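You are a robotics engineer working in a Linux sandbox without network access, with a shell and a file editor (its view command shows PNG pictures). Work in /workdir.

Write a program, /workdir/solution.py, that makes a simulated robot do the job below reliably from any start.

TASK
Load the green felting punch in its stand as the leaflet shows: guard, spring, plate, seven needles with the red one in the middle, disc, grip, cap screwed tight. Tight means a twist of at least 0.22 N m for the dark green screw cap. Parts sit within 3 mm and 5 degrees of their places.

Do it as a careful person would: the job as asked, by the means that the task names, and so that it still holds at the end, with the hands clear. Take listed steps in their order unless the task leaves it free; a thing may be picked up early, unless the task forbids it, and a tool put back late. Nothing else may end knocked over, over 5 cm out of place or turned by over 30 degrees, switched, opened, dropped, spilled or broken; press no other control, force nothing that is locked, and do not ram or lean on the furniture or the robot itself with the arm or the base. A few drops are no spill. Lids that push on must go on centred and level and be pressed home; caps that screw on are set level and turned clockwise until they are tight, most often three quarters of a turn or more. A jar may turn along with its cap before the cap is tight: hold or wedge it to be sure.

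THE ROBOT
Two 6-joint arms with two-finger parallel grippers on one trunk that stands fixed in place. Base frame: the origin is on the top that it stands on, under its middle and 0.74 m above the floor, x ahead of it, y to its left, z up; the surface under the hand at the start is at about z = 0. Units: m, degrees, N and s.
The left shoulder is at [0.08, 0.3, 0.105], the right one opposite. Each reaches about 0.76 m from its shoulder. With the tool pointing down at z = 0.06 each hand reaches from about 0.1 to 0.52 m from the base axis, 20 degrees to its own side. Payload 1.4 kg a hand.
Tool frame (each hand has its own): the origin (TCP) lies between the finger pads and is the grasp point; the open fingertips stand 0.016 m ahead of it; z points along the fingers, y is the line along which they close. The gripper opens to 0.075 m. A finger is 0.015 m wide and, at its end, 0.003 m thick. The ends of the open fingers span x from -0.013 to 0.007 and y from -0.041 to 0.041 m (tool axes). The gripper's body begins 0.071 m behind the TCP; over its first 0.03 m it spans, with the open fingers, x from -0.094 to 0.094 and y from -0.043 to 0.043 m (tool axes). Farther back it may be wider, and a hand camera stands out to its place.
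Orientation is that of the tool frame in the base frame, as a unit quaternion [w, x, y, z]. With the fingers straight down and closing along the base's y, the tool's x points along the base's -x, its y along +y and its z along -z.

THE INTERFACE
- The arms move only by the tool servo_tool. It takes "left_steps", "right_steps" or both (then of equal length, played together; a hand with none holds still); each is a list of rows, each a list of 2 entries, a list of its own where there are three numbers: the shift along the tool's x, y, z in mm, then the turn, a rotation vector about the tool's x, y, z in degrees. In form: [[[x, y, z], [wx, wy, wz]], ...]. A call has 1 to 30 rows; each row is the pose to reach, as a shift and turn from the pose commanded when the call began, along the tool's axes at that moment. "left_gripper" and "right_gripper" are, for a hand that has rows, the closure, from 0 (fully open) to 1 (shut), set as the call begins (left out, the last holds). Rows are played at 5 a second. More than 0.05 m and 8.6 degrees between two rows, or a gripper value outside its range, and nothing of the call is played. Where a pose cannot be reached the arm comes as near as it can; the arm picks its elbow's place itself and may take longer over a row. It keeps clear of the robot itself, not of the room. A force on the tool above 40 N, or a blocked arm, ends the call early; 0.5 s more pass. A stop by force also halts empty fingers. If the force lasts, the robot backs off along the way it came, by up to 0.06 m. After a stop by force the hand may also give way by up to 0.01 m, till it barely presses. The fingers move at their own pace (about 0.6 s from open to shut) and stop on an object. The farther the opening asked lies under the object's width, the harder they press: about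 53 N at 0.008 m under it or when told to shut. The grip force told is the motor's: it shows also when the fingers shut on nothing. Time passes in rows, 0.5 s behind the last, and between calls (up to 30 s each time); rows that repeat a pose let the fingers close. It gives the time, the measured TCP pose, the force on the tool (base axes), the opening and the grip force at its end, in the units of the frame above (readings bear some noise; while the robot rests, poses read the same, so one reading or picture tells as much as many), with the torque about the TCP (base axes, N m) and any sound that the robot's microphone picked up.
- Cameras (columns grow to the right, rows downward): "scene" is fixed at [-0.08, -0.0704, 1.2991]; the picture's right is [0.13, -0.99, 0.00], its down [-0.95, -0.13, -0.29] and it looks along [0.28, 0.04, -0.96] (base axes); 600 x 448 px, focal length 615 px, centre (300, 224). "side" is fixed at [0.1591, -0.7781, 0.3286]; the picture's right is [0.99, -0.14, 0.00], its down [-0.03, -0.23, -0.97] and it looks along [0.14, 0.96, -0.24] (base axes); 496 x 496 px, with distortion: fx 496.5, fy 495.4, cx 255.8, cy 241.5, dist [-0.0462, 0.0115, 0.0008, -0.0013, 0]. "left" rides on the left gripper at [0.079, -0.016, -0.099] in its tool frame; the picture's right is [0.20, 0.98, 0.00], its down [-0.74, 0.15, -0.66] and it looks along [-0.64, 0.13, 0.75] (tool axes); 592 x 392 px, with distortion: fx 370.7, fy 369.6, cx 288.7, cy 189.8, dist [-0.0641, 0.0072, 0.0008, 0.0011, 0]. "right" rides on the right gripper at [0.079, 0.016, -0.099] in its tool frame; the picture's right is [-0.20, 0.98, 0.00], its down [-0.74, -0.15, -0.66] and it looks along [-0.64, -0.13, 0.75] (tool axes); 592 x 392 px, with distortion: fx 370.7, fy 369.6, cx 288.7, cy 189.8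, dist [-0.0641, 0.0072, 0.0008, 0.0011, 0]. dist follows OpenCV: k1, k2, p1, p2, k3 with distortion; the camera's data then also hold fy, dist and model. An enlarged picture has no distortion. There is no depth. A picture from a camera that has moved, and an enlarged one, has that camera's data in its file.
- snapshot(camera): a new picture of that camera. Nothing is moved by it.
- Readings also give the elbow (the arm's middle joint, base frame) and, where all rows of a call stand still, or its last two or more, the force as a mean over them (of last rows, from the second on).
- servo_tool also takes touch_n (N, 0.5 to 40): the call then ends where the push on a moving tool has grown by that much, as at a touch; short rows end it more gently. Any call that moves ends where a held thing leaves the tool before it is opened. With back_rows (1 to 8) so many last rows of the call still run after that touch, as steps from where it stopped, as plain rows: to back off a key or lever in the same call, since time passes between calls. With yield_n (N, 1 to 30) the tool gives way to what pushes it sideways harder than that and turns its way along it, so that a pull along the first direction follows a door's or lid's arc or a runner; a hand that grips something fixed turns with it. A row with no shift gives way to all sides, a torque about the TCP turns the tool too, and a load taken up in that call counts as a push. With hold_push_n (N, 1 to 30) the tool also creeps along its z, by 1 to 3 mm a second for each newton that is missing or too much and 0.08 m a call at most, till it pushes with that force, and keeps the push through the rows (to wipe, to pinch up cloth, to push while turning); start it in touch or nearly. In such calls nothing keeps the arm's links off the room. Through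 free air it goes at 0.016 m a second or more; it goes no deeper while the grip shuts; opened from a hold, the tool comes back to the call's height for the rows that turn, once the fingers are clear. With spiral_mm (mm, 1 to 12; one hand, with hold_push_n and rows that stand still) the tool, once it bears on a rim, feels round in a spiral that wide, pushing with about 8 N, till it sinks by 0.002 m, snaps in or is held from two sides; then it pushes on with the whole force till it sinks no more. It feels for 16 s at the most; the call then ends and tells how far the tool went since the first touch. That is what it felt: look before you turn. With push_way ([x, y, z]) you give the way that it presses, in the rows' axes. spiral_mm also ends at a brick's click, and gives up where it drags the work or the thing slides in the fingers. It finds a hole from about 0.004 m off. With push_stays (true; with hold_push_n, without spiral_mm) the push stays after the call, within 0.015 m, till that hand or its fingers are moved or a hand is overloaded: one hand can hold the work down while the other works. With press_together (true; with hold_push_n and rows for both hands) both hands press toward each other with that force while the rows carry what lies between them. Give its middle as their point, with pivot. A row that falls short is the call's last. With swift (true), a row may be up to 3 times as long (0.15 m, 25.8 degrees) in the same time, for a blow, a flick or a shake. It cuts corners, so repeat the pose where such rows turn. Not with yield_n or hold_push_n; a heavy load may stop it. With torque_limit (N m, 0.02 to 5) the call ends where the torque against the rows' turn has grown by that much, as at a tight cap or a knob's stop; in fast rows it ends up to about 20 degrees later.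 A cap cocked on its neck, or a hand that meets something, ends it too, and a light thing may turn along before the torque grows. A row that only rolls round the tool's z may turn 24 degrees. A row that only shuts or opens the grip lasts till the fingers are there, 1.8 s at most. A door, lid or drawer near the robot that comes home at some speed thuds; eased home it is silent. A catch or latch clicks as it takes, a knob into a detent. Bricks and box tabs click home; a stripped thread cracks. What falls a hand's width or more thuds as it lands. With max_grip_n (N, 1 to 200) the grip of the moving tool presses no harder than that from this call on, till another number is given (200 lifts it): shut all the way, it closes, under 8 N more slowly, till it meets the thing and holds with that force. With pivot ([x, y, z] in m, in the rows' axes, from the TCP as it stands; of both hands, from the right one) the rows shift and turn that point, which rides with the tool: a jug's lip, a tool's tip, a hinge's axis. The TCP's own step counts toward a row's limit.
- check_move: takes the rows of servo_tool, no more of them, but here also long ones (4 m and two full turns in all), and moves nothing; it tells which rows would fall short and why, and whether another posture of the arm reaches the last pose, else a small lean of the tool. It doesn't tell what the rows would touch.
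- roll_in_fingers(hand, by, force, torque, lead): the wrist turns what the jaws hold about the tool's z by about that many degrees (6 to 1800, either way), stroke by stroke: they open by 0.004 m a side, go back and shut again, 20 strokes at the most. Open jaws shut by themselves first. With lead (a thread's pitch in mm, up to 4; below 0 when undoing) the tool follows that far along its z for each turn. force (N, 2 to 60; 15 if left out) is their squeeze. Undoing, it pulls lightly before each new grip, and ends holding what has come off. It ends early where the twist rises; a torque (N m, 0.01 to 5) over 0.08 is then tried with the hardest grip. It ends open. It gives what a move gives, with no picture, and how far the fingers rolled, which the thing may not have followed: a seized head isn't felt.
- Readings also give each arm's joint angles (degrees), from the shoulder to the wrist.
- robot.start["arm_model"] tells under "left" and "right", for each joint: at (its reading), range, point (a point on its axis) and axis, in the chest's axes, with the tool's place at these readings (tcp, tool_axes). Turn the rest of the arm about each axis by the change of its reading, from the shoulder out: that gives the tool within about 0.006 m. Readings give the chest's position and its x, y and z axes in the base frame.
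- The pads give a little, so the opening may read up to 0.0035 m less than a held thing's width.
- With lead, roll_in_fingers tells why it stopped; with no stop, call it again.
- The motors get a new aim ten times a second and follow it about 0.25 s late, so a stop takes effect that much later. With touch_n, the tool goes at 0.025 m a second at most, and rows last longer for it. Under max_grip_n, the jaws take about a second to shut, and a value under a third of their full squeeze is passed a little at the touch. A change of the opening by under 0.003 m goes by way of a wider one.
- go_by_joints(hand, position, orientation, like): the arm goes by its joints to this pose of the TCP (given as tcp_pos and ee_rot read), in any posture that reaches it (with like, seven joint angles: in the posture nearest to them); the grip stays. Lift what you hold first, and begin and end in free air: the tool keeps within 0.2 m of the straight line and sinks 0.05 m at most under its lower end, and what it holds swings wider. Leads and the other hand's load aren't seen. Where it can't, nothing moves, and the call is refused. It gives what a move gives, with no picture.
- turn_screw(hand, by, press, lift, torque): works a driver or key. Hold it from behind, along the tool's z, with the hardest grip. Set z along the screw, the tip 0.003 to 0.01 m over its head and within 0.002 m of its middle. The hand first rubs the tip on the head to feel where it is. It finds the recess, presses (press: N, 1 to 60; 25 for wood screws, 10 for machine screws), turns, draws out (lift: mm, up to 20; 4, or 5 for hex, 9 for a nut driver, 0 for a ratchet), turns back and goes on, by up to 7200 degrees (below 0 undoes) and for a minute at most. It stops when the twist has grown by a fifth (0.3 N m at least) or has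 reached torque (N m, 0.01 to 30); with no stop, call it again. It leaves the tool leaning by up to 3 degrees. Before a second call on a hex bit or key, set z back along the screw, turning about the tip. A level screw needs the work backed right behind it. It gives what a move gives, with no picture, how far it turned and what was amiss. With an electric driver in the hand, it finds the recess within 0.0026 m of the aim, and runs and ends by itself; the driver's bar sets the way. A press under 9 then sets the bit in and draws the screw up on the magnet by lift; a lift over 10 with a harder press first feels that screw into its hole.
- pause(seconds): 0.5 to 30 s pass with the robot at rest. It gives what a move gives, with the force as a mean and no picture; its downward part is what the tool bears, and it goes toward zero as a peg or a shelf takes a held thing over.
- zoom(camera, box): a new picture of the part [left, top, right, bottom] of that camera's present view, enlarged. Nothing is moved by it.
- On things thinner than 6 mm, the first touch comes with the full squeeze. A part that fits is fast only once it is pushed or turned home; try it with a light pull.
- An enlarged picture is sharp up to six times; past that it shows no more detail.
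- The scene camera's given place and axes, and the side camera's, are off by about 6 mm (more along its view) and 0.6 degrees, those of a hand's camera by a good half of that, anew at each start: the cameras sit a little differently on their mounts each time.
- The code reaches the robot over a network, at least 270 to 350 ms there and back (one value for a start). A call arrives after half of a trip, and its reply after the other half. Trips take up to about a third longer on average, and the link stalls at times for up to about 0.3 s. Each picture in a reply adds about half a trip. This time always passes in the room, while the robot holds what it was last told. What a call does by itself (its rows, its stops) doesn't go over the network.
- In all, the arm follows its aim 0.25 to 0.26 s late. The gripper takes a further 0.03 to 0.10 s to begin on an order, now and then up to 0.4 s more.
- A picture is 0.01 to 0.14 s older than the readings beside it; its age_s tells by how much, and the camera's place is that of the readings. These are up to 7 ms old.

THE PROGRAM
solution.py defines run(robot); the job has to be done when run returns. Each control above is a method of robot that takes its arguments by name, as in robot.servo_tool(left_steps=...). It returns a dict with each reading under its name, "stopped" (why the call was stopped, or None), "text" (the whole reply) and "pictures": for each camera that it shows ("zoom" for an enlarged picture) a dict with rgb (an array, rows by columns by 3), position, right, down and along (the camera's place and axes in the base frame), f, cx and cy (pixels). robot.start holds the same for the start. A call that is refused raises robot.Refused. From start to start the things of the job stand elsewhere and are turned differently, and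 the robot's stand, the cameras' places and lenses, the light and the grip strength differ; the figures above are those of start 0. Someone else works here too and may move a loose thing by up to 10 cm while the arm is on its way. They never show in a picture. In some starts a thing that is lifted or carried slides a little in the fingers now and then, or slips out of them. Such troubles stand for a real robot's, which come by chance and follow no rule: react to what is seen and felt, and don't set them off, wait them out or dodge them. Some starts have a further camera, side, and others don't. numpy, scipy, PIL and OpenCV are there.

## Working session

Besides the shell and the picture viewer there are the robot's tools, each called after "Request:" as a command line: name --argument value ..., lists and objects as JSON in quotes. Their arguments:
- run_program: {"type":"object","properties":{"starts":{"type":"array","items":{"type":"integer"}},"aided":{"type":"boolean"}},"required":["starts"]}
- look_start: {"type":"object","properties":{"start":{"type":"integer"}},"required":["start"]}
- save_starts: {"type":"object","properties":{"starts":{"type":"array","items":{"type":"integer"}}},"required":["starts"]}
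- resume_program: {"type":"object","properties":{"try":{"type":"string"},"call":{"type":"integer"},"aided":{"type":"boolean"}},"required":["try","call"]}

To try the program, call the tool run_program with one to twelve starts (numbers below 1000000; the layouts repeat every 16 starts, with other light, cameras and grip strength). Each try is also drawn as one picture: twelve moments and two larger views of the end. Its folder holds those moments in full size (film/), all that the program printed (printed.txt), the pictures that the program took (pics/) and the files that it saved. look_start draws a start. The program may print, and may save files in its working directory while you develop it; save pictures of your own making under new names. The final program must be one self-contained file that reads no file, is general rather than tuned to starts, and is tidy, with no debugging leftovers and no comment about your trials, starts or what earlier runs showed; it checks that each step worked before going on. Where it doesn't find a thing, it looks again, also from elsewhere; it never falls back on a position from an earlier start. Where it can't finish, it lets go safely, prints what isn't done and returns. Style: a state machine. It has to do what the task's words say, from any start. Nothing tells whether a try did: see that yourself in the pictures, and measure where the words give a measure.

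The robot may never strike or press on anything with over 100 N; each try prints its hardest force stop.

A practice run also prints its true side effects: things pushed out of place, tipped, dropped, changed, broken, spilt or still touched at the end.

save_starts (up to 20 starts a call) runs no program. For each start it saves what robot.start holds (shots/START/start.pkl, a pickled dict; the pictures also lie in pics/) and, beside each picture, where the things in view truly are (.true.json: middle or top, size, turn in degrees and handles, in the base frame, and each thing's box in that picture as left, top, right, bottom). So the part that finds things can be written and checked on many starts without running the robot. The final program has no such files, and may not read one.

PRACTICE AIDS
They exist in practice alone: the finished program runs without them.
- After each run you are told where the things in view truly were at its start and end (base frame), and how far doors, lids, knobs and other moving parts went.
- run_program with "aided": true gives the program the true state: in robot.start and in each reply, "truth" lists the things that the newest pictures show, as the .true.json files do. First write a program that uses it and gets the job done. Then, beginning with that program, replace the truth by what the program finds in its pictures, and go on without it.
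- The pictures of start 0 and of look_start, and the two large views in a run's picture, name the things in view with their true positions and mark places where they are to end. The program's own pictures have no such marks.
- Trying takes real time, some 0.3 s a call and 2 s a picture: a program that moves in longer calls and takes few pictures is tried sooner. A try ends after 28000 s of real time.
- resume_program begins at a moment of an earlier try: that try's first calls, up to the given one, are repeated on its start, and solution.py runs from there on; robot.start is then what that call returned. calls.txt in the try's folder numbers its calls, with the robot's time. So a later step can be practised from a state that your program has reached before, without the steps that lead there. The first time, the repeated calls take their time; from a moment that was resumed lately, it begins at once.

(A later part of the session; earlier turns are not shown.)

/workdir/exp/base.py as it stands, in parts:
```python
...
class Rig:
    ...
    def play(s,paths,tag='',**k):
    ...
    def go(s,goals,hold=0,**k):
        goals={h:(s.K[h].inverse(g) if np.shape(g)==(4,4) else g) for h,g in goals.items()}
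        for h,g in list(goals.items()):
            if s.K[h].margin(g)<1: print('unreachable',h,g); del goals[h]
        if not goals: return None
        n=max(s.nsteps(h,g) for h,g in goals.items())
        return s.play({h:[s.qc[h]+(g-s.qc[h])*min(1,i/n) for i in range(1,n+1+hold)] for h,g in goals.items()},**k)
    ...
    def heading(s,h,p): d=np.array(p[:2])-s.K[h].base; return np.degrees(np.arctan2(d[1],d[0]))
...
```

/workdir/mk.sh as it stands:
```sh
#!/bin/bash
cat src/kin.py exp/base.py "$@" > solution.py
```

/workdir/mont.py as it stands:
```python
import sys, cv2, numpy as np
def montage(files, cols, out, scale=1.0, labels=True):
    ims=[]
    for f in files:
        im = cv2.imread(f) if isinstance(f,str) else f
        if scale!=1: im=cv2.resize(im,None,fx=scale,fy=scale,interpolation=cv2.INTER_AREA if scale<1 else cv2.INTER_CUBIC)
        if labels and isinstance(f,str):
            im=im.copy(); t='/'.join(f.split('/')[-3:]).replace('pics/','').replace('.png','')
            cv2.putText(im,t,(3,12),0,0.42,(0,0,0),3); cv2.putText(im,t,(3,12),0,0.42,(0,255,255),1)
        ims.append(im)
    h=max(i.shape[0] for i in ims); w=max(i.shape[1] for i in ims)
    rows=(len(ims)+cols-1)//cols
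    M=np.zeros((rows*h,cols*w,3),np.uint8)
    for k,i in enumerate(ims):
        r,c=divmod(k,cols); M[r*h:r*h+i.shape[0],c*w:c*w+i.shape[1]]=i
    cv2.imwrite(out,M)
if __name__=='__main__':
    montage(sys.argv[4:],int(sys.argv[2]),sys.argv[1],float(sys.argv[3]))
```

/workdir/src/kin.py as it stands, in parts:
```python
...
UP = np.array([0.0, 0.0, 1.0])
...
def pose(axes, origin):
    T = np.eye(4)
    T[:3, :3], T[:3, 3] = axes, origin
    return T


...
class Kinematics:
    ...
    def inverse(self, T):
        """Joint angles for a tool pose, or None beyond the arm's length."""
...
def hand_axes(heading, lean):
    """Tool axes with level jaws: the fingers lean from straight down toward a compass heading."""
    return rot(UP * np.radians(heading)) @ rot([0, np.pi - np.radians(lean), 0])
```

View /workdir/start0/pics/000_scene.png

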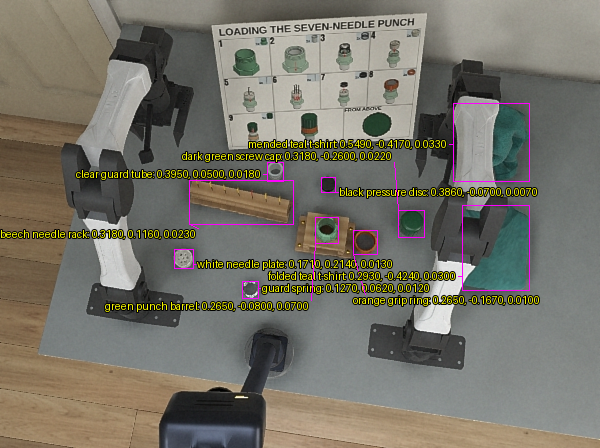

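```bash
cd /workdir && ls v runs runs/001*/pics runs/002*/pics runs/006_start0/pics pics; cat shots/0/pics/*scene*.true.json | head -80; cat exp/e4.py
```

```text
pics:

runs:
002_start0
003_start0
004_start0
004_start5
005_start5
006_start0
006_start12
006_start14
006_start8

runs/002_start0/pics:
000_left.json
000_left.png
000_right.json
000_right.png
000_scene.json
000_scene.png
000_side.json
000_side.png
001_zoom.json
001_zoom.png
002_zoom.json
002_zoom.png
003_zoom.json
003_zoom.png
004_zoom.json
004_zoom.png
005_zoom.json
005_zoom.png
006_zoom.json
006_zoom.png
007_zoom.json
007_zoom.png
008_zoom.json
008_zoom.png
009_zoom.json
009_zoom.png
010_zoom.json
010_zoom.png
012_zoom.json
012_zoom.png
013_zoom.json
013_zoom.png
014_zoom.json
014_zoom.png

runs/006_start0/pics:
000_left.json
000_left.png
000_right.json
000_right.png
000_scene.json
000_scene.png
000_side.json
000_side.png
002_zoom.json
002_zoom.png
003_zoom.json
003_zoom.png
004_zoom.json
004_zoom.png
005_zoom.json
005_zoom.png
006_zoom.json
006_zoom.png
007_zoom.json
007_zoom.png
009_zoom.json
009_zoom.png
010_zoom.json
010_zoom.png
011_zoom.json
011_zoom.png
012_zoom.json
012_zoom.png
013_zoom.json
013_zoom.png
014_zoom.json
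014_zoom.png
015_zoom.json
015_zoom.png
016_zoom.json
016_zoom.png
020_zoom.json
020_zoom.png
022_zoom.json
022_zoom.png
027_zoom.json
027_zoom.png
030_zoom.json
030_zoom.png
035_zoom.json
035_zoom.png
037_zoom.json
037_zoom.png
041_zoom.json
041_zoom.png
042_zoom.json
042_zoom.png
044_zoom.json
044_zoom.png
046_zoom.json
046_zoom.png
048_zoom.json
048_zoom.png
049_zoom.json
049_zoom.png
050_zoom.json
050_zoom.png
057_zoom.json
057_zoom.png
059_zoom.json
059_zoom.png
064_zoom.json
064_zoom.png
067_zoom.json
067_zoom.png
072_zoom.json
072_zoom.png
074_zoom.json
074_zoom.png
079_zoom.json
079_zoom.png
081_zoom.json
081_zoom.png
086_zoom.json
086_zoom.png
089_zoom.json
089_zoom.png
092_zoom.json
092_zoom.png
093_zoom.json
093_zoom.png
096_zoom.json
096_zoom.png
097_zoom.json
097_zoom.png
099_zoom.json
099_zoom.png
101_zoom.json
101_zoom.png
102_zoom.json
102_zoom.png

v:
a.png
b.png
c.png
d.png
{"time_s": 0.0, "things": [{"name": "clear guard tube", "centre": [0.395, 0.05, 0.018], "size": [0.034, 0.034, 0.035], "yaw": -106.0, "tilt": 0, "foot_top_z": [0.0, 0.035], "box": [267, 162, 283, 181]}, {"name": "guard spring", "centre": [0.127, 0.062, 0.012], "size": [0.033, 0.033, 0.024], "yaw": -66.0, "tilt": 0, "foot_top_z": [0.0, 0.024], "box": [242, 281, 258, 298]}, {"name": "white needle plate", "centre": [0.171, 0.214, 0.013], "size": [0.039, 0.039, 0.025], "yaw": -75.0, "tilt": 0, "foot_top_z": [0.0, 0.025], "box": [174, 249, 193, 268]}, {"name": "red topped needle", "centre": [0.318, 0.086, 0.047], "size": [0.005, 0.002, 0.079], "yaw": -4.0, "tilt": 1, "foot_top_z": [0.008, 0.087]}, {"name": "yellow topped needle", "centre": [0.316, 0.056, 0.047], "size": [0.005, 0.002, 0.079], "yaw": -4.0, "tilt": 1, "foot_top_z": [0.008, 0.087]}, {"name": "yellow topped needle", "centre":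 [0.313, 0.026, 0.047], "size": [0.005, 0.002, 0.079], "yaw": -4.0, "tilt": 1, "foot_top_z": [0.008, 0.087]}, {"name": "yellow topped needle", "centre": [0.327, 0.206, 0.047], "size": [0.005, 0.002, 0.079], "yaw": -4.0, "tilt": 1, "foot_top_z": [0.008, 0.087]}, {"name": "yellow topped needle", "centre": [0.32, 0.116, 0.047], "size": [0.005, 0.002, 0.079], "yaw": -4.0, "tilt": 1, "foot_top_z": [0.008, 0.087]}, {"name": "black pressure disc", "centre": [0.386, -0.07, 0.007], "size": [0.033, 0.033, 0.014], "yaw": 136.0, "tilt": 0, "foot_top_z": [0.0, 0.014], "box": [321, 177, 335, 192]}, {"name": "orange grip ring", "centre": [0.265, -0.167, 0.01], "size": [0.05, 0.05, 0.02], "yaw": -101.0, "tilt": 0, "foot_top_z": [0.0, 0.02], "box": [353, 230, 377, 254]}, {"name": "dark green screw cap", "centre": [0.318, -0.26, 0.022], "size": [0.049, 0.049, 0.044], "yaw": -25.0, "tilt": 0, "foot_top_z": [0.0, 0.044], "box": [398, 210, 424, 237]}, {"name": "folded teal t-shirt", "centre": [0.293, -0.424, 0.03], "size": [0.18, 0.199, 0.02], "yaw": -89.0, "tilt": 0, "foot_top_z": [0.02, 0.041], "box": [462, 205, 529, 290]}, {"name": "folded teal t-shirt", "centre": [0.299, -0.419, 0.01], "size": [0.18, 0.199, 0.02], "yaw": -91.0, "tilt": 0, "foot_top_z": [-0.002, 0.022]}, {"name": "beech needle rack", "centre": [0.318, 0.116, 0.023], "size": [0.224, 0.052, 0.046], "yaw": -94.0, "tilt": 0, "foot_top_z": [0.0, 0.046], "box": [189, 180, 293, 224]}, {"name": "mended teal t-shirt", "centre": [0.549, -0.417, 0.033], "corners": [[0.461, -0.474, 0.008], [0.617, -0.496, 0.012], [0.653, -0.376, 0.003], [0.481, -0.338, 0.01]], "top_z": 0.112, "own_corners": [[0.451, -0.443, 0.002], [0.542, -0.455, 0.002], [0.622, -0.484, 0.003], [0.508, -0.348, 0.003]], "lies_open": 0.22, "neck": [0.651, -0.383, 0.009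], "box": [453, 103, 529, 181]}, {"name": "green punch barrel", "centre": [0.265, -0.08, 0.07], "size": [0.046, 0.053, 0.044], "yaw": -90.0, "tilt": 0, "foot_top_z": [0.048, 0.092], "box": [315, 217, 338, 243]}]}import os
def main(g,robot):
    st=int(os.getcwd().split('start')[-1])
    T={t['name']:np.array(t['centre'])*1000 for t in robot.start['truth']}
    home={h:g.K[h].inverse(pose(hand_axes(s*25,30),[300,s*400,250])) for h,s in (('left',1),('right',-1))}
    g.go(home)
    if st==12:
        h='left'; K=g.K[h]
        for off in (0,40,-40,80):
          for z in (20,80,200):
            out=[]
            for r in (130,160,190,220,250,280):
                Ts=[pose(hand_axes(off-30,l),[60+r*.866,300-r*.5,z]) for l in range(-10,62,3)]
                ls=[l for l,X in zip(range(-10,62,3),Ts) if K.margin(K.inverse(X))>1]
                qs=[K.inverse(X) for X in Ts if K.margin(K.inverse(X))>1]
                if not qs: out.append(None); continue
                try: t=robot.check_move(left_steps=g.rows(h,qs))['text']
                except robot.Refused as e: t=str(e)
                LOG.append(dict(kind='check',qs=qs,text=t))
                import re
                m=re.findall(r'\d+',t); out.append((ls[int(m[0])-1],'body' in t) if m else f'>{ls[-1]}')
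            print(off,z,out)
        print(t)
        g.go(home,hold=3)
        q0={h:g.qc[h].copy() for h in home}
        band=np.array([.4,.7,.75,.7,.6,.55])
        for k in range(8):
            d=[0,0,0,0.1,0.2,0.3,0.4,0][k]
            g.play({h:[q0[h]+d+band*a for a in (1.8,-1.7,1.6,-1.5,1.4,-1.3,1.2,-1.1,1,-.9,.8,0)] for h in home},tag=f'dith {d}')
        for k in range(16):
            g.play({h:[g.qc[h]+np.array([0,0,0,.1,.1,.1])] for h in home},tag=f'wrist')
        X=K.forward(q0['left']+[5,5,5,5,5,5]); x,y,z,w=Rotation.from_matrix(X[:3,:3]).as_quat()
        r=robot.go_by_joints(hand='left',position=(X[:3,3]/1000).tolist(),orientation=[w,x,y,z]); print(g.last['time'],r['time'],q0['left']+5,r['left_joint angles'])
        return
    names=['white needle plate','guard spring','clear guard tube','black pressure disc','orange grip ring','dark green screw cap','green punch barrel']
    for n in names:
        g.zoom_at('scene',T[n],60,n); g.zoom_at('side',T[n],50,n)
    for h in ('left','right'):
      for n in names:
        p=T[n]; hd=g.heading(h,p); r=np.linalg.norm(p[:2]-g.K[h].base)
        if not 240<r<450: continue
        g.go({h:pose(hand_axes(hd,25),[p[0],p[1],175])})
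        for lean,dz in ((5,50),(30,40)):
            if n=='green punch barrel': lean=max(lean,12); dz=50
            if g.go({h:pose(hand_axes(hd,lean),p+[0,0,dz])},hold=2): g.zoom_at(h,p,42,n)
        if n=='green punch barrel':
            g.go({h:pose(hand_axes(hd*.3,30),p+[0,0,90])},hold=2)
            for w in (0,.5,1):
                g.go({h:g.qc[h]},hold=3,**{h+'_gripper':w})
                g.zoom_at('side',p+[0,0,100],55,f'fing {w}'); g.zoom(h,[140,70,440,270],f'fing {w}')
            g.zoom_at('side',p+[0,0,160],140,f'hand')
        g.go({h:pose(hand_axes(hd,25),[p[0],p[1],175])},**{h+'_gripper':0})
      g.go({h:home[h]})ls: cannot access 'runs/001*/pics': No such file or directory
```

```bash
cd /workdir && python3 mont.py v/a.png 4 0.7 runs/002_start0/pics/*zoom.png
```

```text
(no output)
```

View /workdir/v/a.png

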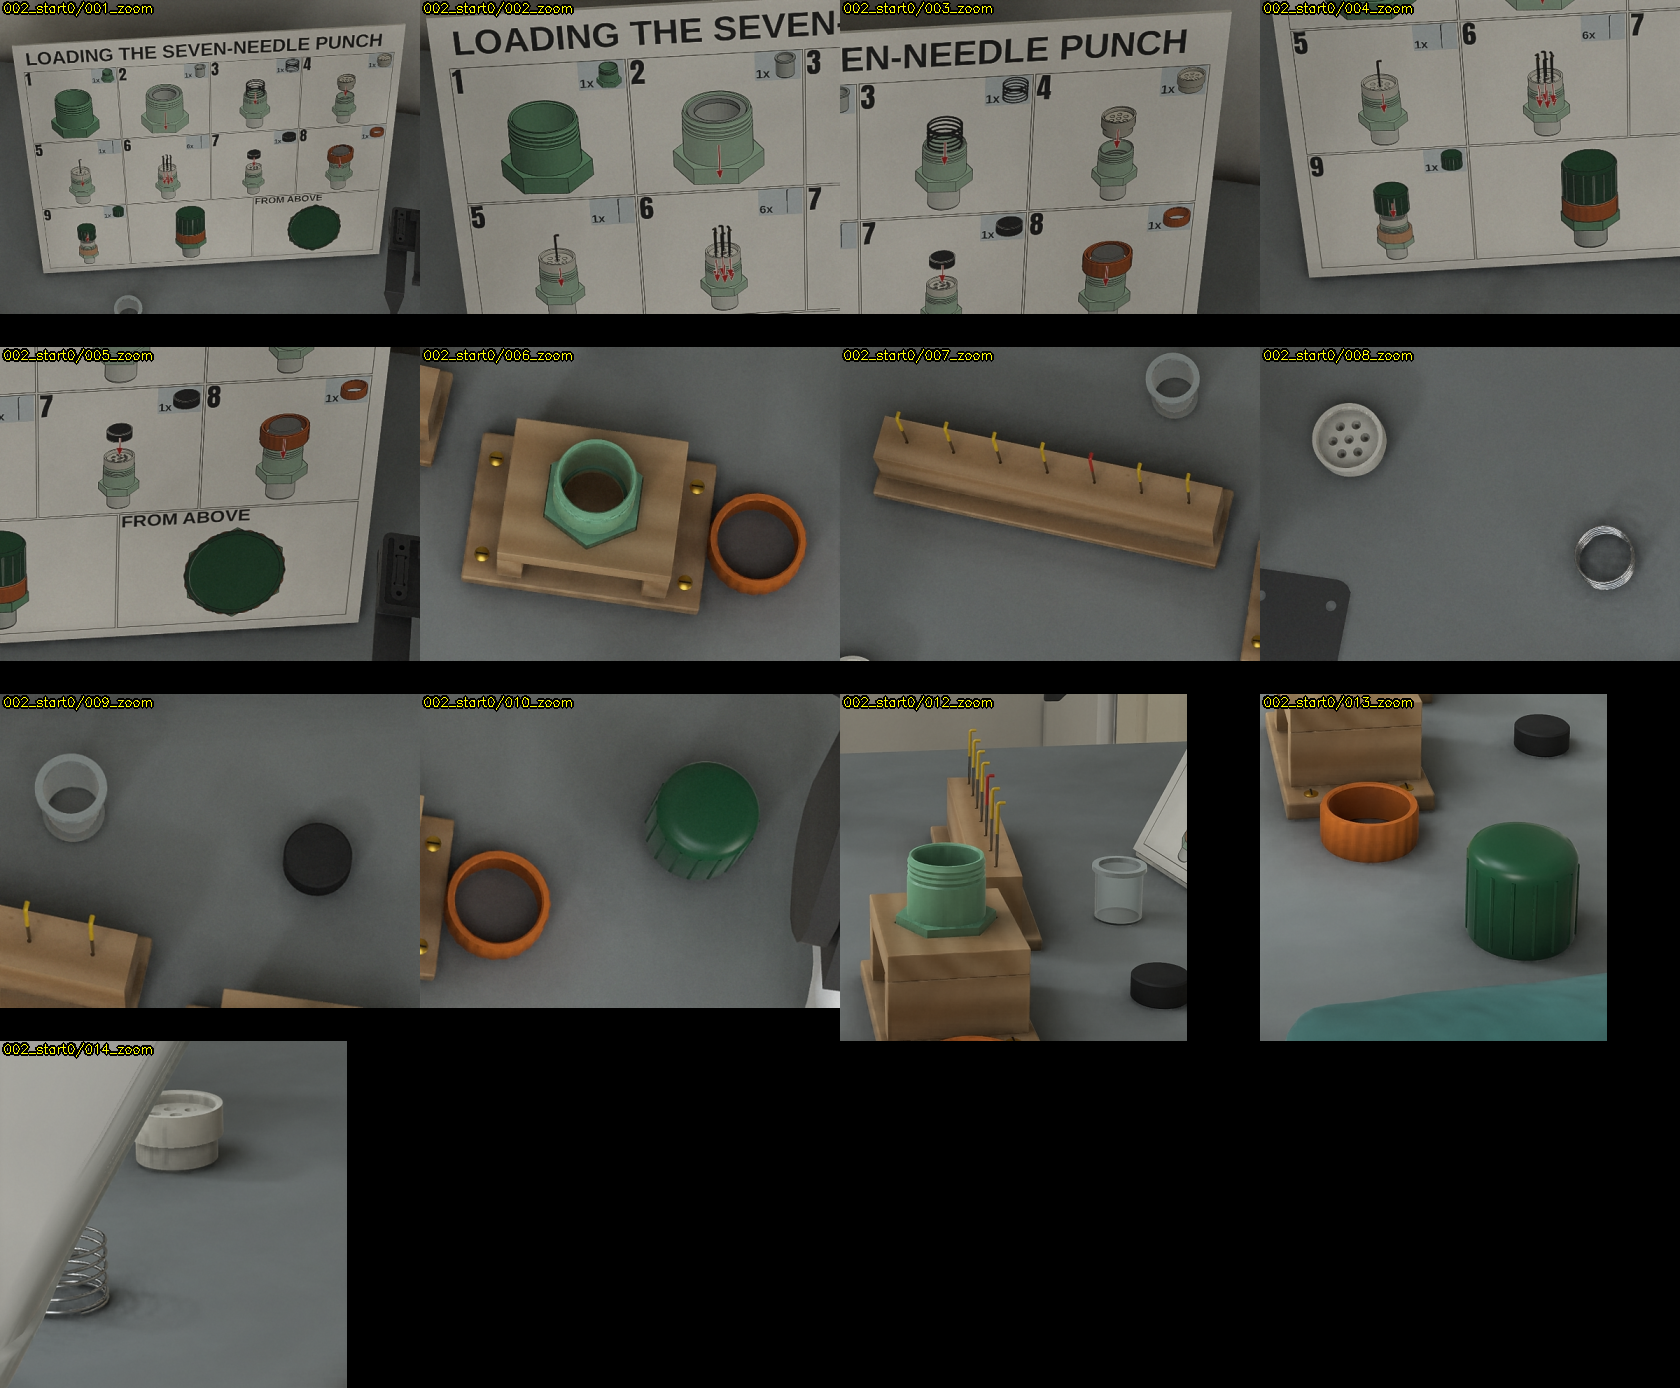

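```bash
cd /workdir && python3 -c "
import pickle
L=pickle.load(open('runs/006_start12/log.pkl','rb'))
import numpy as np
np.set_printoptions(precision=2,suppress=True)
for e in L:
    if e['kind']=='move' and e['tag']: print(e['tag'], np.array(e['r']['left_joint angles'])[[0,1,3,4,5,6]]-e['qc']['left'],np.array(e['r']['right_joint angles'])[[0,1,3,4,5,6]]-e['qc']['right'],e['r']['time'])
print({k:v for k,v in L[-1]['r'].items() if k not in('truth','text')})
"
cat > exp/e5.py <<'E'
import os
BAND=np.array([.36,.63,.74,.67,.65,.58])
def main(g,robot):
    st=int(os.getcwd().split('start')[-1]); rng=np.random.default_rng(st)
    P={'left':np.array([400,100,170.]),'right':np.array([300,-200,150.])}
    A={h:hand_axes(g.heading(h,P[h]),30 if h=='left' else 15) for h in P}
    Q=lambda h,d=0: g.K[h].inverse(pose(A[h],P[h]+d))
    g.go({h:Q(h) for h in P},hold=3)
    sg=g.K['left'].axes.sum(1)
    ph=[np.ones(6)*sg,np.array([1,1,-1,1,1,1])*sg][st%2]
    def dith(a0,a1,n): return [a*(-1)**i*BAND*ph for i,a in enumerate(np.linspace(a0,a1,n))]+[0*BAND]
    mode=st//2%6
    if mode==0:   # amplitude
        for rep in range(2):
          for a in (1.0,1.3,1.6,1.9,2.4,3.0)[:4+2*(st%2)]:
            for n in (8,9,8,9):
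                try: g.play({h:[Q(h)+d for d in dith(a,a,n)] for h in P},tag=f'amp {a} {n}')
                except robot.Refused as e: print(a,e)
    elif mode in (1,2):
        for rep in range(10):
            for a0,a1,n in ((1.9,.8,8),(1.9,.8,14),(1.9,1.0,24),(1.9,1.4,10),(1.6,1.0,12)):
                d=rng.normal(0,1.5 if mode==1 else 5,3)
                g.play({h:[Q(h,d)]+[Q(h,d)+x for x in dith(a0,a1,n)] for h in P},tag=f'set {a0} {a1} {n}')
    else:
        for rep in range(3):
            for dz in (3,6,12,25):
                d=rng.normal(0,1.5,3)
                g.play({h:[Q(h,d)]*2+[Q(h,d)+x for x in dith(1.9,.8,14)] for h in P},tag=f'up')
                time.sleep(2)
                n=max(3,int(dz/1.5))
                path={h:[Q(h,d-UP*dz*i/n) for i in range(n+1)] for h in P}
                if mode==3:
                    ff={h:BAND*np.clip((path[h][-1]-path[h][0])/.1,-1,1) for h in P}
                    g.play({h:[q+ff[h] for q in path[h]]+[path[h][-1]+ff[h]]*2+[path[h][-1]] for h in P},tag=f'down {dz}')
                elif mode==4:
                    D=dith(1.6,1.6,2*((n+2)//2))[:-1]+dith(1.6,.8,8)
                    g.play({h:[path[h][min(i,n)]+x for i,x in enumerate(D)] for h in P},tag=f'down {dz}')
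                else:
                    ff={h:BAND*np.clip((path[h][-1]-path[h][0])/.3,-1,1) for h in P}
                    g.play({h:[q+ff[h]*(.7+.7*(-1)**i) for i,q in enumerate(path[h])]+[path[h][-1]+ff[h]]*2+[path[h][-1]] for h in P},tag=f'down {dz}')
E
./mk.sh exp/e5.py
```

```text
dith 0 [ 0.12  0.1  -0.    0.77 -0.04 -0.09] [ 0.22 -0.01  0.11  0.46  0.06 -0.09] 26.2
dith 0 [ 0.22  0.1   0.1   0.47 -0.04  0.01] [ 0.12 -0.01  0.11  0.46  0.06 -0.09] 29.4
dith 0 [0.32 0.2  0.1  0.47 0.06 0.11] [0.12 0.29 0.01 0.36 0.26 0.01] 32.6
dith 0.1 [ 0.12  0.1  -0.    0.37 -0.04 -0.09] [ 0.22  0.09  0.01  0.26  0.06 -0.09] 35.9
dith 0.2 [ 0.22  0.    0.1   0.27  0.06 -0.09] [0.32 0.09 0.01 0.16 0.26 0.01] 39.0
dith 0.3 [-0.08  0.1  -0.    0.17 -0.04 -0.09] [ 0.02  0.19  0.01  0.16  0.06 -0.19] 42.3
dith 0.4 [ 0.02  0.1  -0.    0.07 -0.04 -0.09] [ 0.12  0.19 -0.09  0.16  0.06 -0.19] 45.5
dith 0 [0.12 0.1  0.2  0.37 0.26 0.21] [0.32 0.09 0.21 0.36 0.26 0.11] 48.7
wrist [0.12 0.1  0.2  0.27 0.16 0.11] [0.22 0.09 0.21 0.26 0.16 0.01] 49.7
wrist [0.02 0.1  0.2  0.17 0.06 0.01] [ 0.22  0.09  0.21  0.16  0.06 -0.09] 50.7
wrist [ 0.02  0.1   0.2   0.07 -0.04 -0.09] [ 0.22  0.09  0.21  0.06 -0.04 -0.09] 51.7
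wrist [ 0.02  0.1   0.2  -0.03 -0.04 -0.19] [ 0.22 -0.01  0.21 -0.04 -0.14 -0.19] 52.7
wrist [ 0.12  0.1   0.2  -0.13 -0.14 -0.29] [ 0.22  0.09  0.21 -0.14 -0.14 -0.29] 53.7
wrist [ 0.02  0.1   0.2  -0.23 -0.24 -0.39] [ 0.22  0.09  0.21 -0.24 -0.24 -0.39] 54.7
wrist [ 0.02  0.1   0.2  -0.33 -0.34 -0.49] [ 0.22  0.09  0.21 -0.34 -0.34 -0.39] 55.8
wrist [ 0.02  0.1   0.2  -0.43 -0.44 -0.59] [ 0.22 -0.01  0.21 -0.44 -0.44 -0.49] 56.7
wrist [ 0.12  0.1   0.1  -0.43 -0.44 -0.39] [ 0.22 -0.01  0.21 -0.54 -0.54 -0.59] 57.7
wrist [ 0.12  0.1   0.1  -0.53 -0.44 -0.39] [ 0.22  0.09  0.21 -0.44 -0.54 -0.59] 58.7
wrist [ 0.12  0.1   0.1  -0.53 -0.54 -0.49] [ 0.12  0.09  0.21 -0.54 -0.64 -0.69] 59.8
wrist [ 0.02  0.1   0.1  -0.53 -0.64 -0.49] [ 0.22  0.09  0.21 -0.44 -0.54 -0.39] 60.8
wrist [ 0.02  0.1   0.1  -0.63 -0.74 -0.59] [ 0.22  0.09  0.21 -0.54 -0.54 -0.39] 61.8
wrist [ 0.02  0.1   0.1  -0.73 -0.84 -0.69] [ 0.22  0.09  0.11 -0.64 -0.64 -0.49] 62.8
wrist [ 0.02  0.1   0.1  -0.73 -0.94 -0.59] [ 0.32  0.09  0.11 -0.74 -0.24 -0.49] 63.8
wrist [ 0.02  0.1   0.1  -0.83 -1.04 -0.69] [ 0.22  0.09  0.11 -0.64 -0.44 -0.59] 64.8
{'stopped': None, 'time': 64.8, 'left_tcp_pos': [0.2969, 0.3999, 0.2481], 'left_ee_rot': [0.244, -0.218, 0.943, 0.057], 'left_wrist_force': [1.0, 0.3, -0.4], 'left_moment': [0.02, -0.09, -0.1], 'left_gripper_width': 0.075, 'left_grasp_force': 0.0, 'left_joint angles': [-22.1, -14.0, 0.0, 89.8, 75.2, 92.0, 3.4], 'left_elbow': [0.019, 0.2829, 0.3612], 'right_tcp_pos': [0.2955, -0.4001, 0.2477], 'right_ee_rot': [0.242, 0.219, 0.943, -0.062], 'right_wrist_force': [0.6, 0.0, -1.7], 'right_moment': [-0.02, -0.06, 0.07], 'right_gripper_width': 0.075, 'right_grasp_force': 0.0, 'right_joint angles': [-21.9, -14.0, 0.0, 89.8, 75.4, 92.6, 3.5], 'right_elbow': [0.0189, -0.284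, 0.361], "left joints allow a turn about the tool's z of": [130.0, -120.0], "right joints allow a turn about the tool's z of": [120.0, -130.0], 'chest position': [0.0, 0.0, 0.1048], 'chest axes': [[1.0, 0.0, 0.0], [0.0, 1.0, 0.0], [0.0, 0.0, 1.0]]}
```

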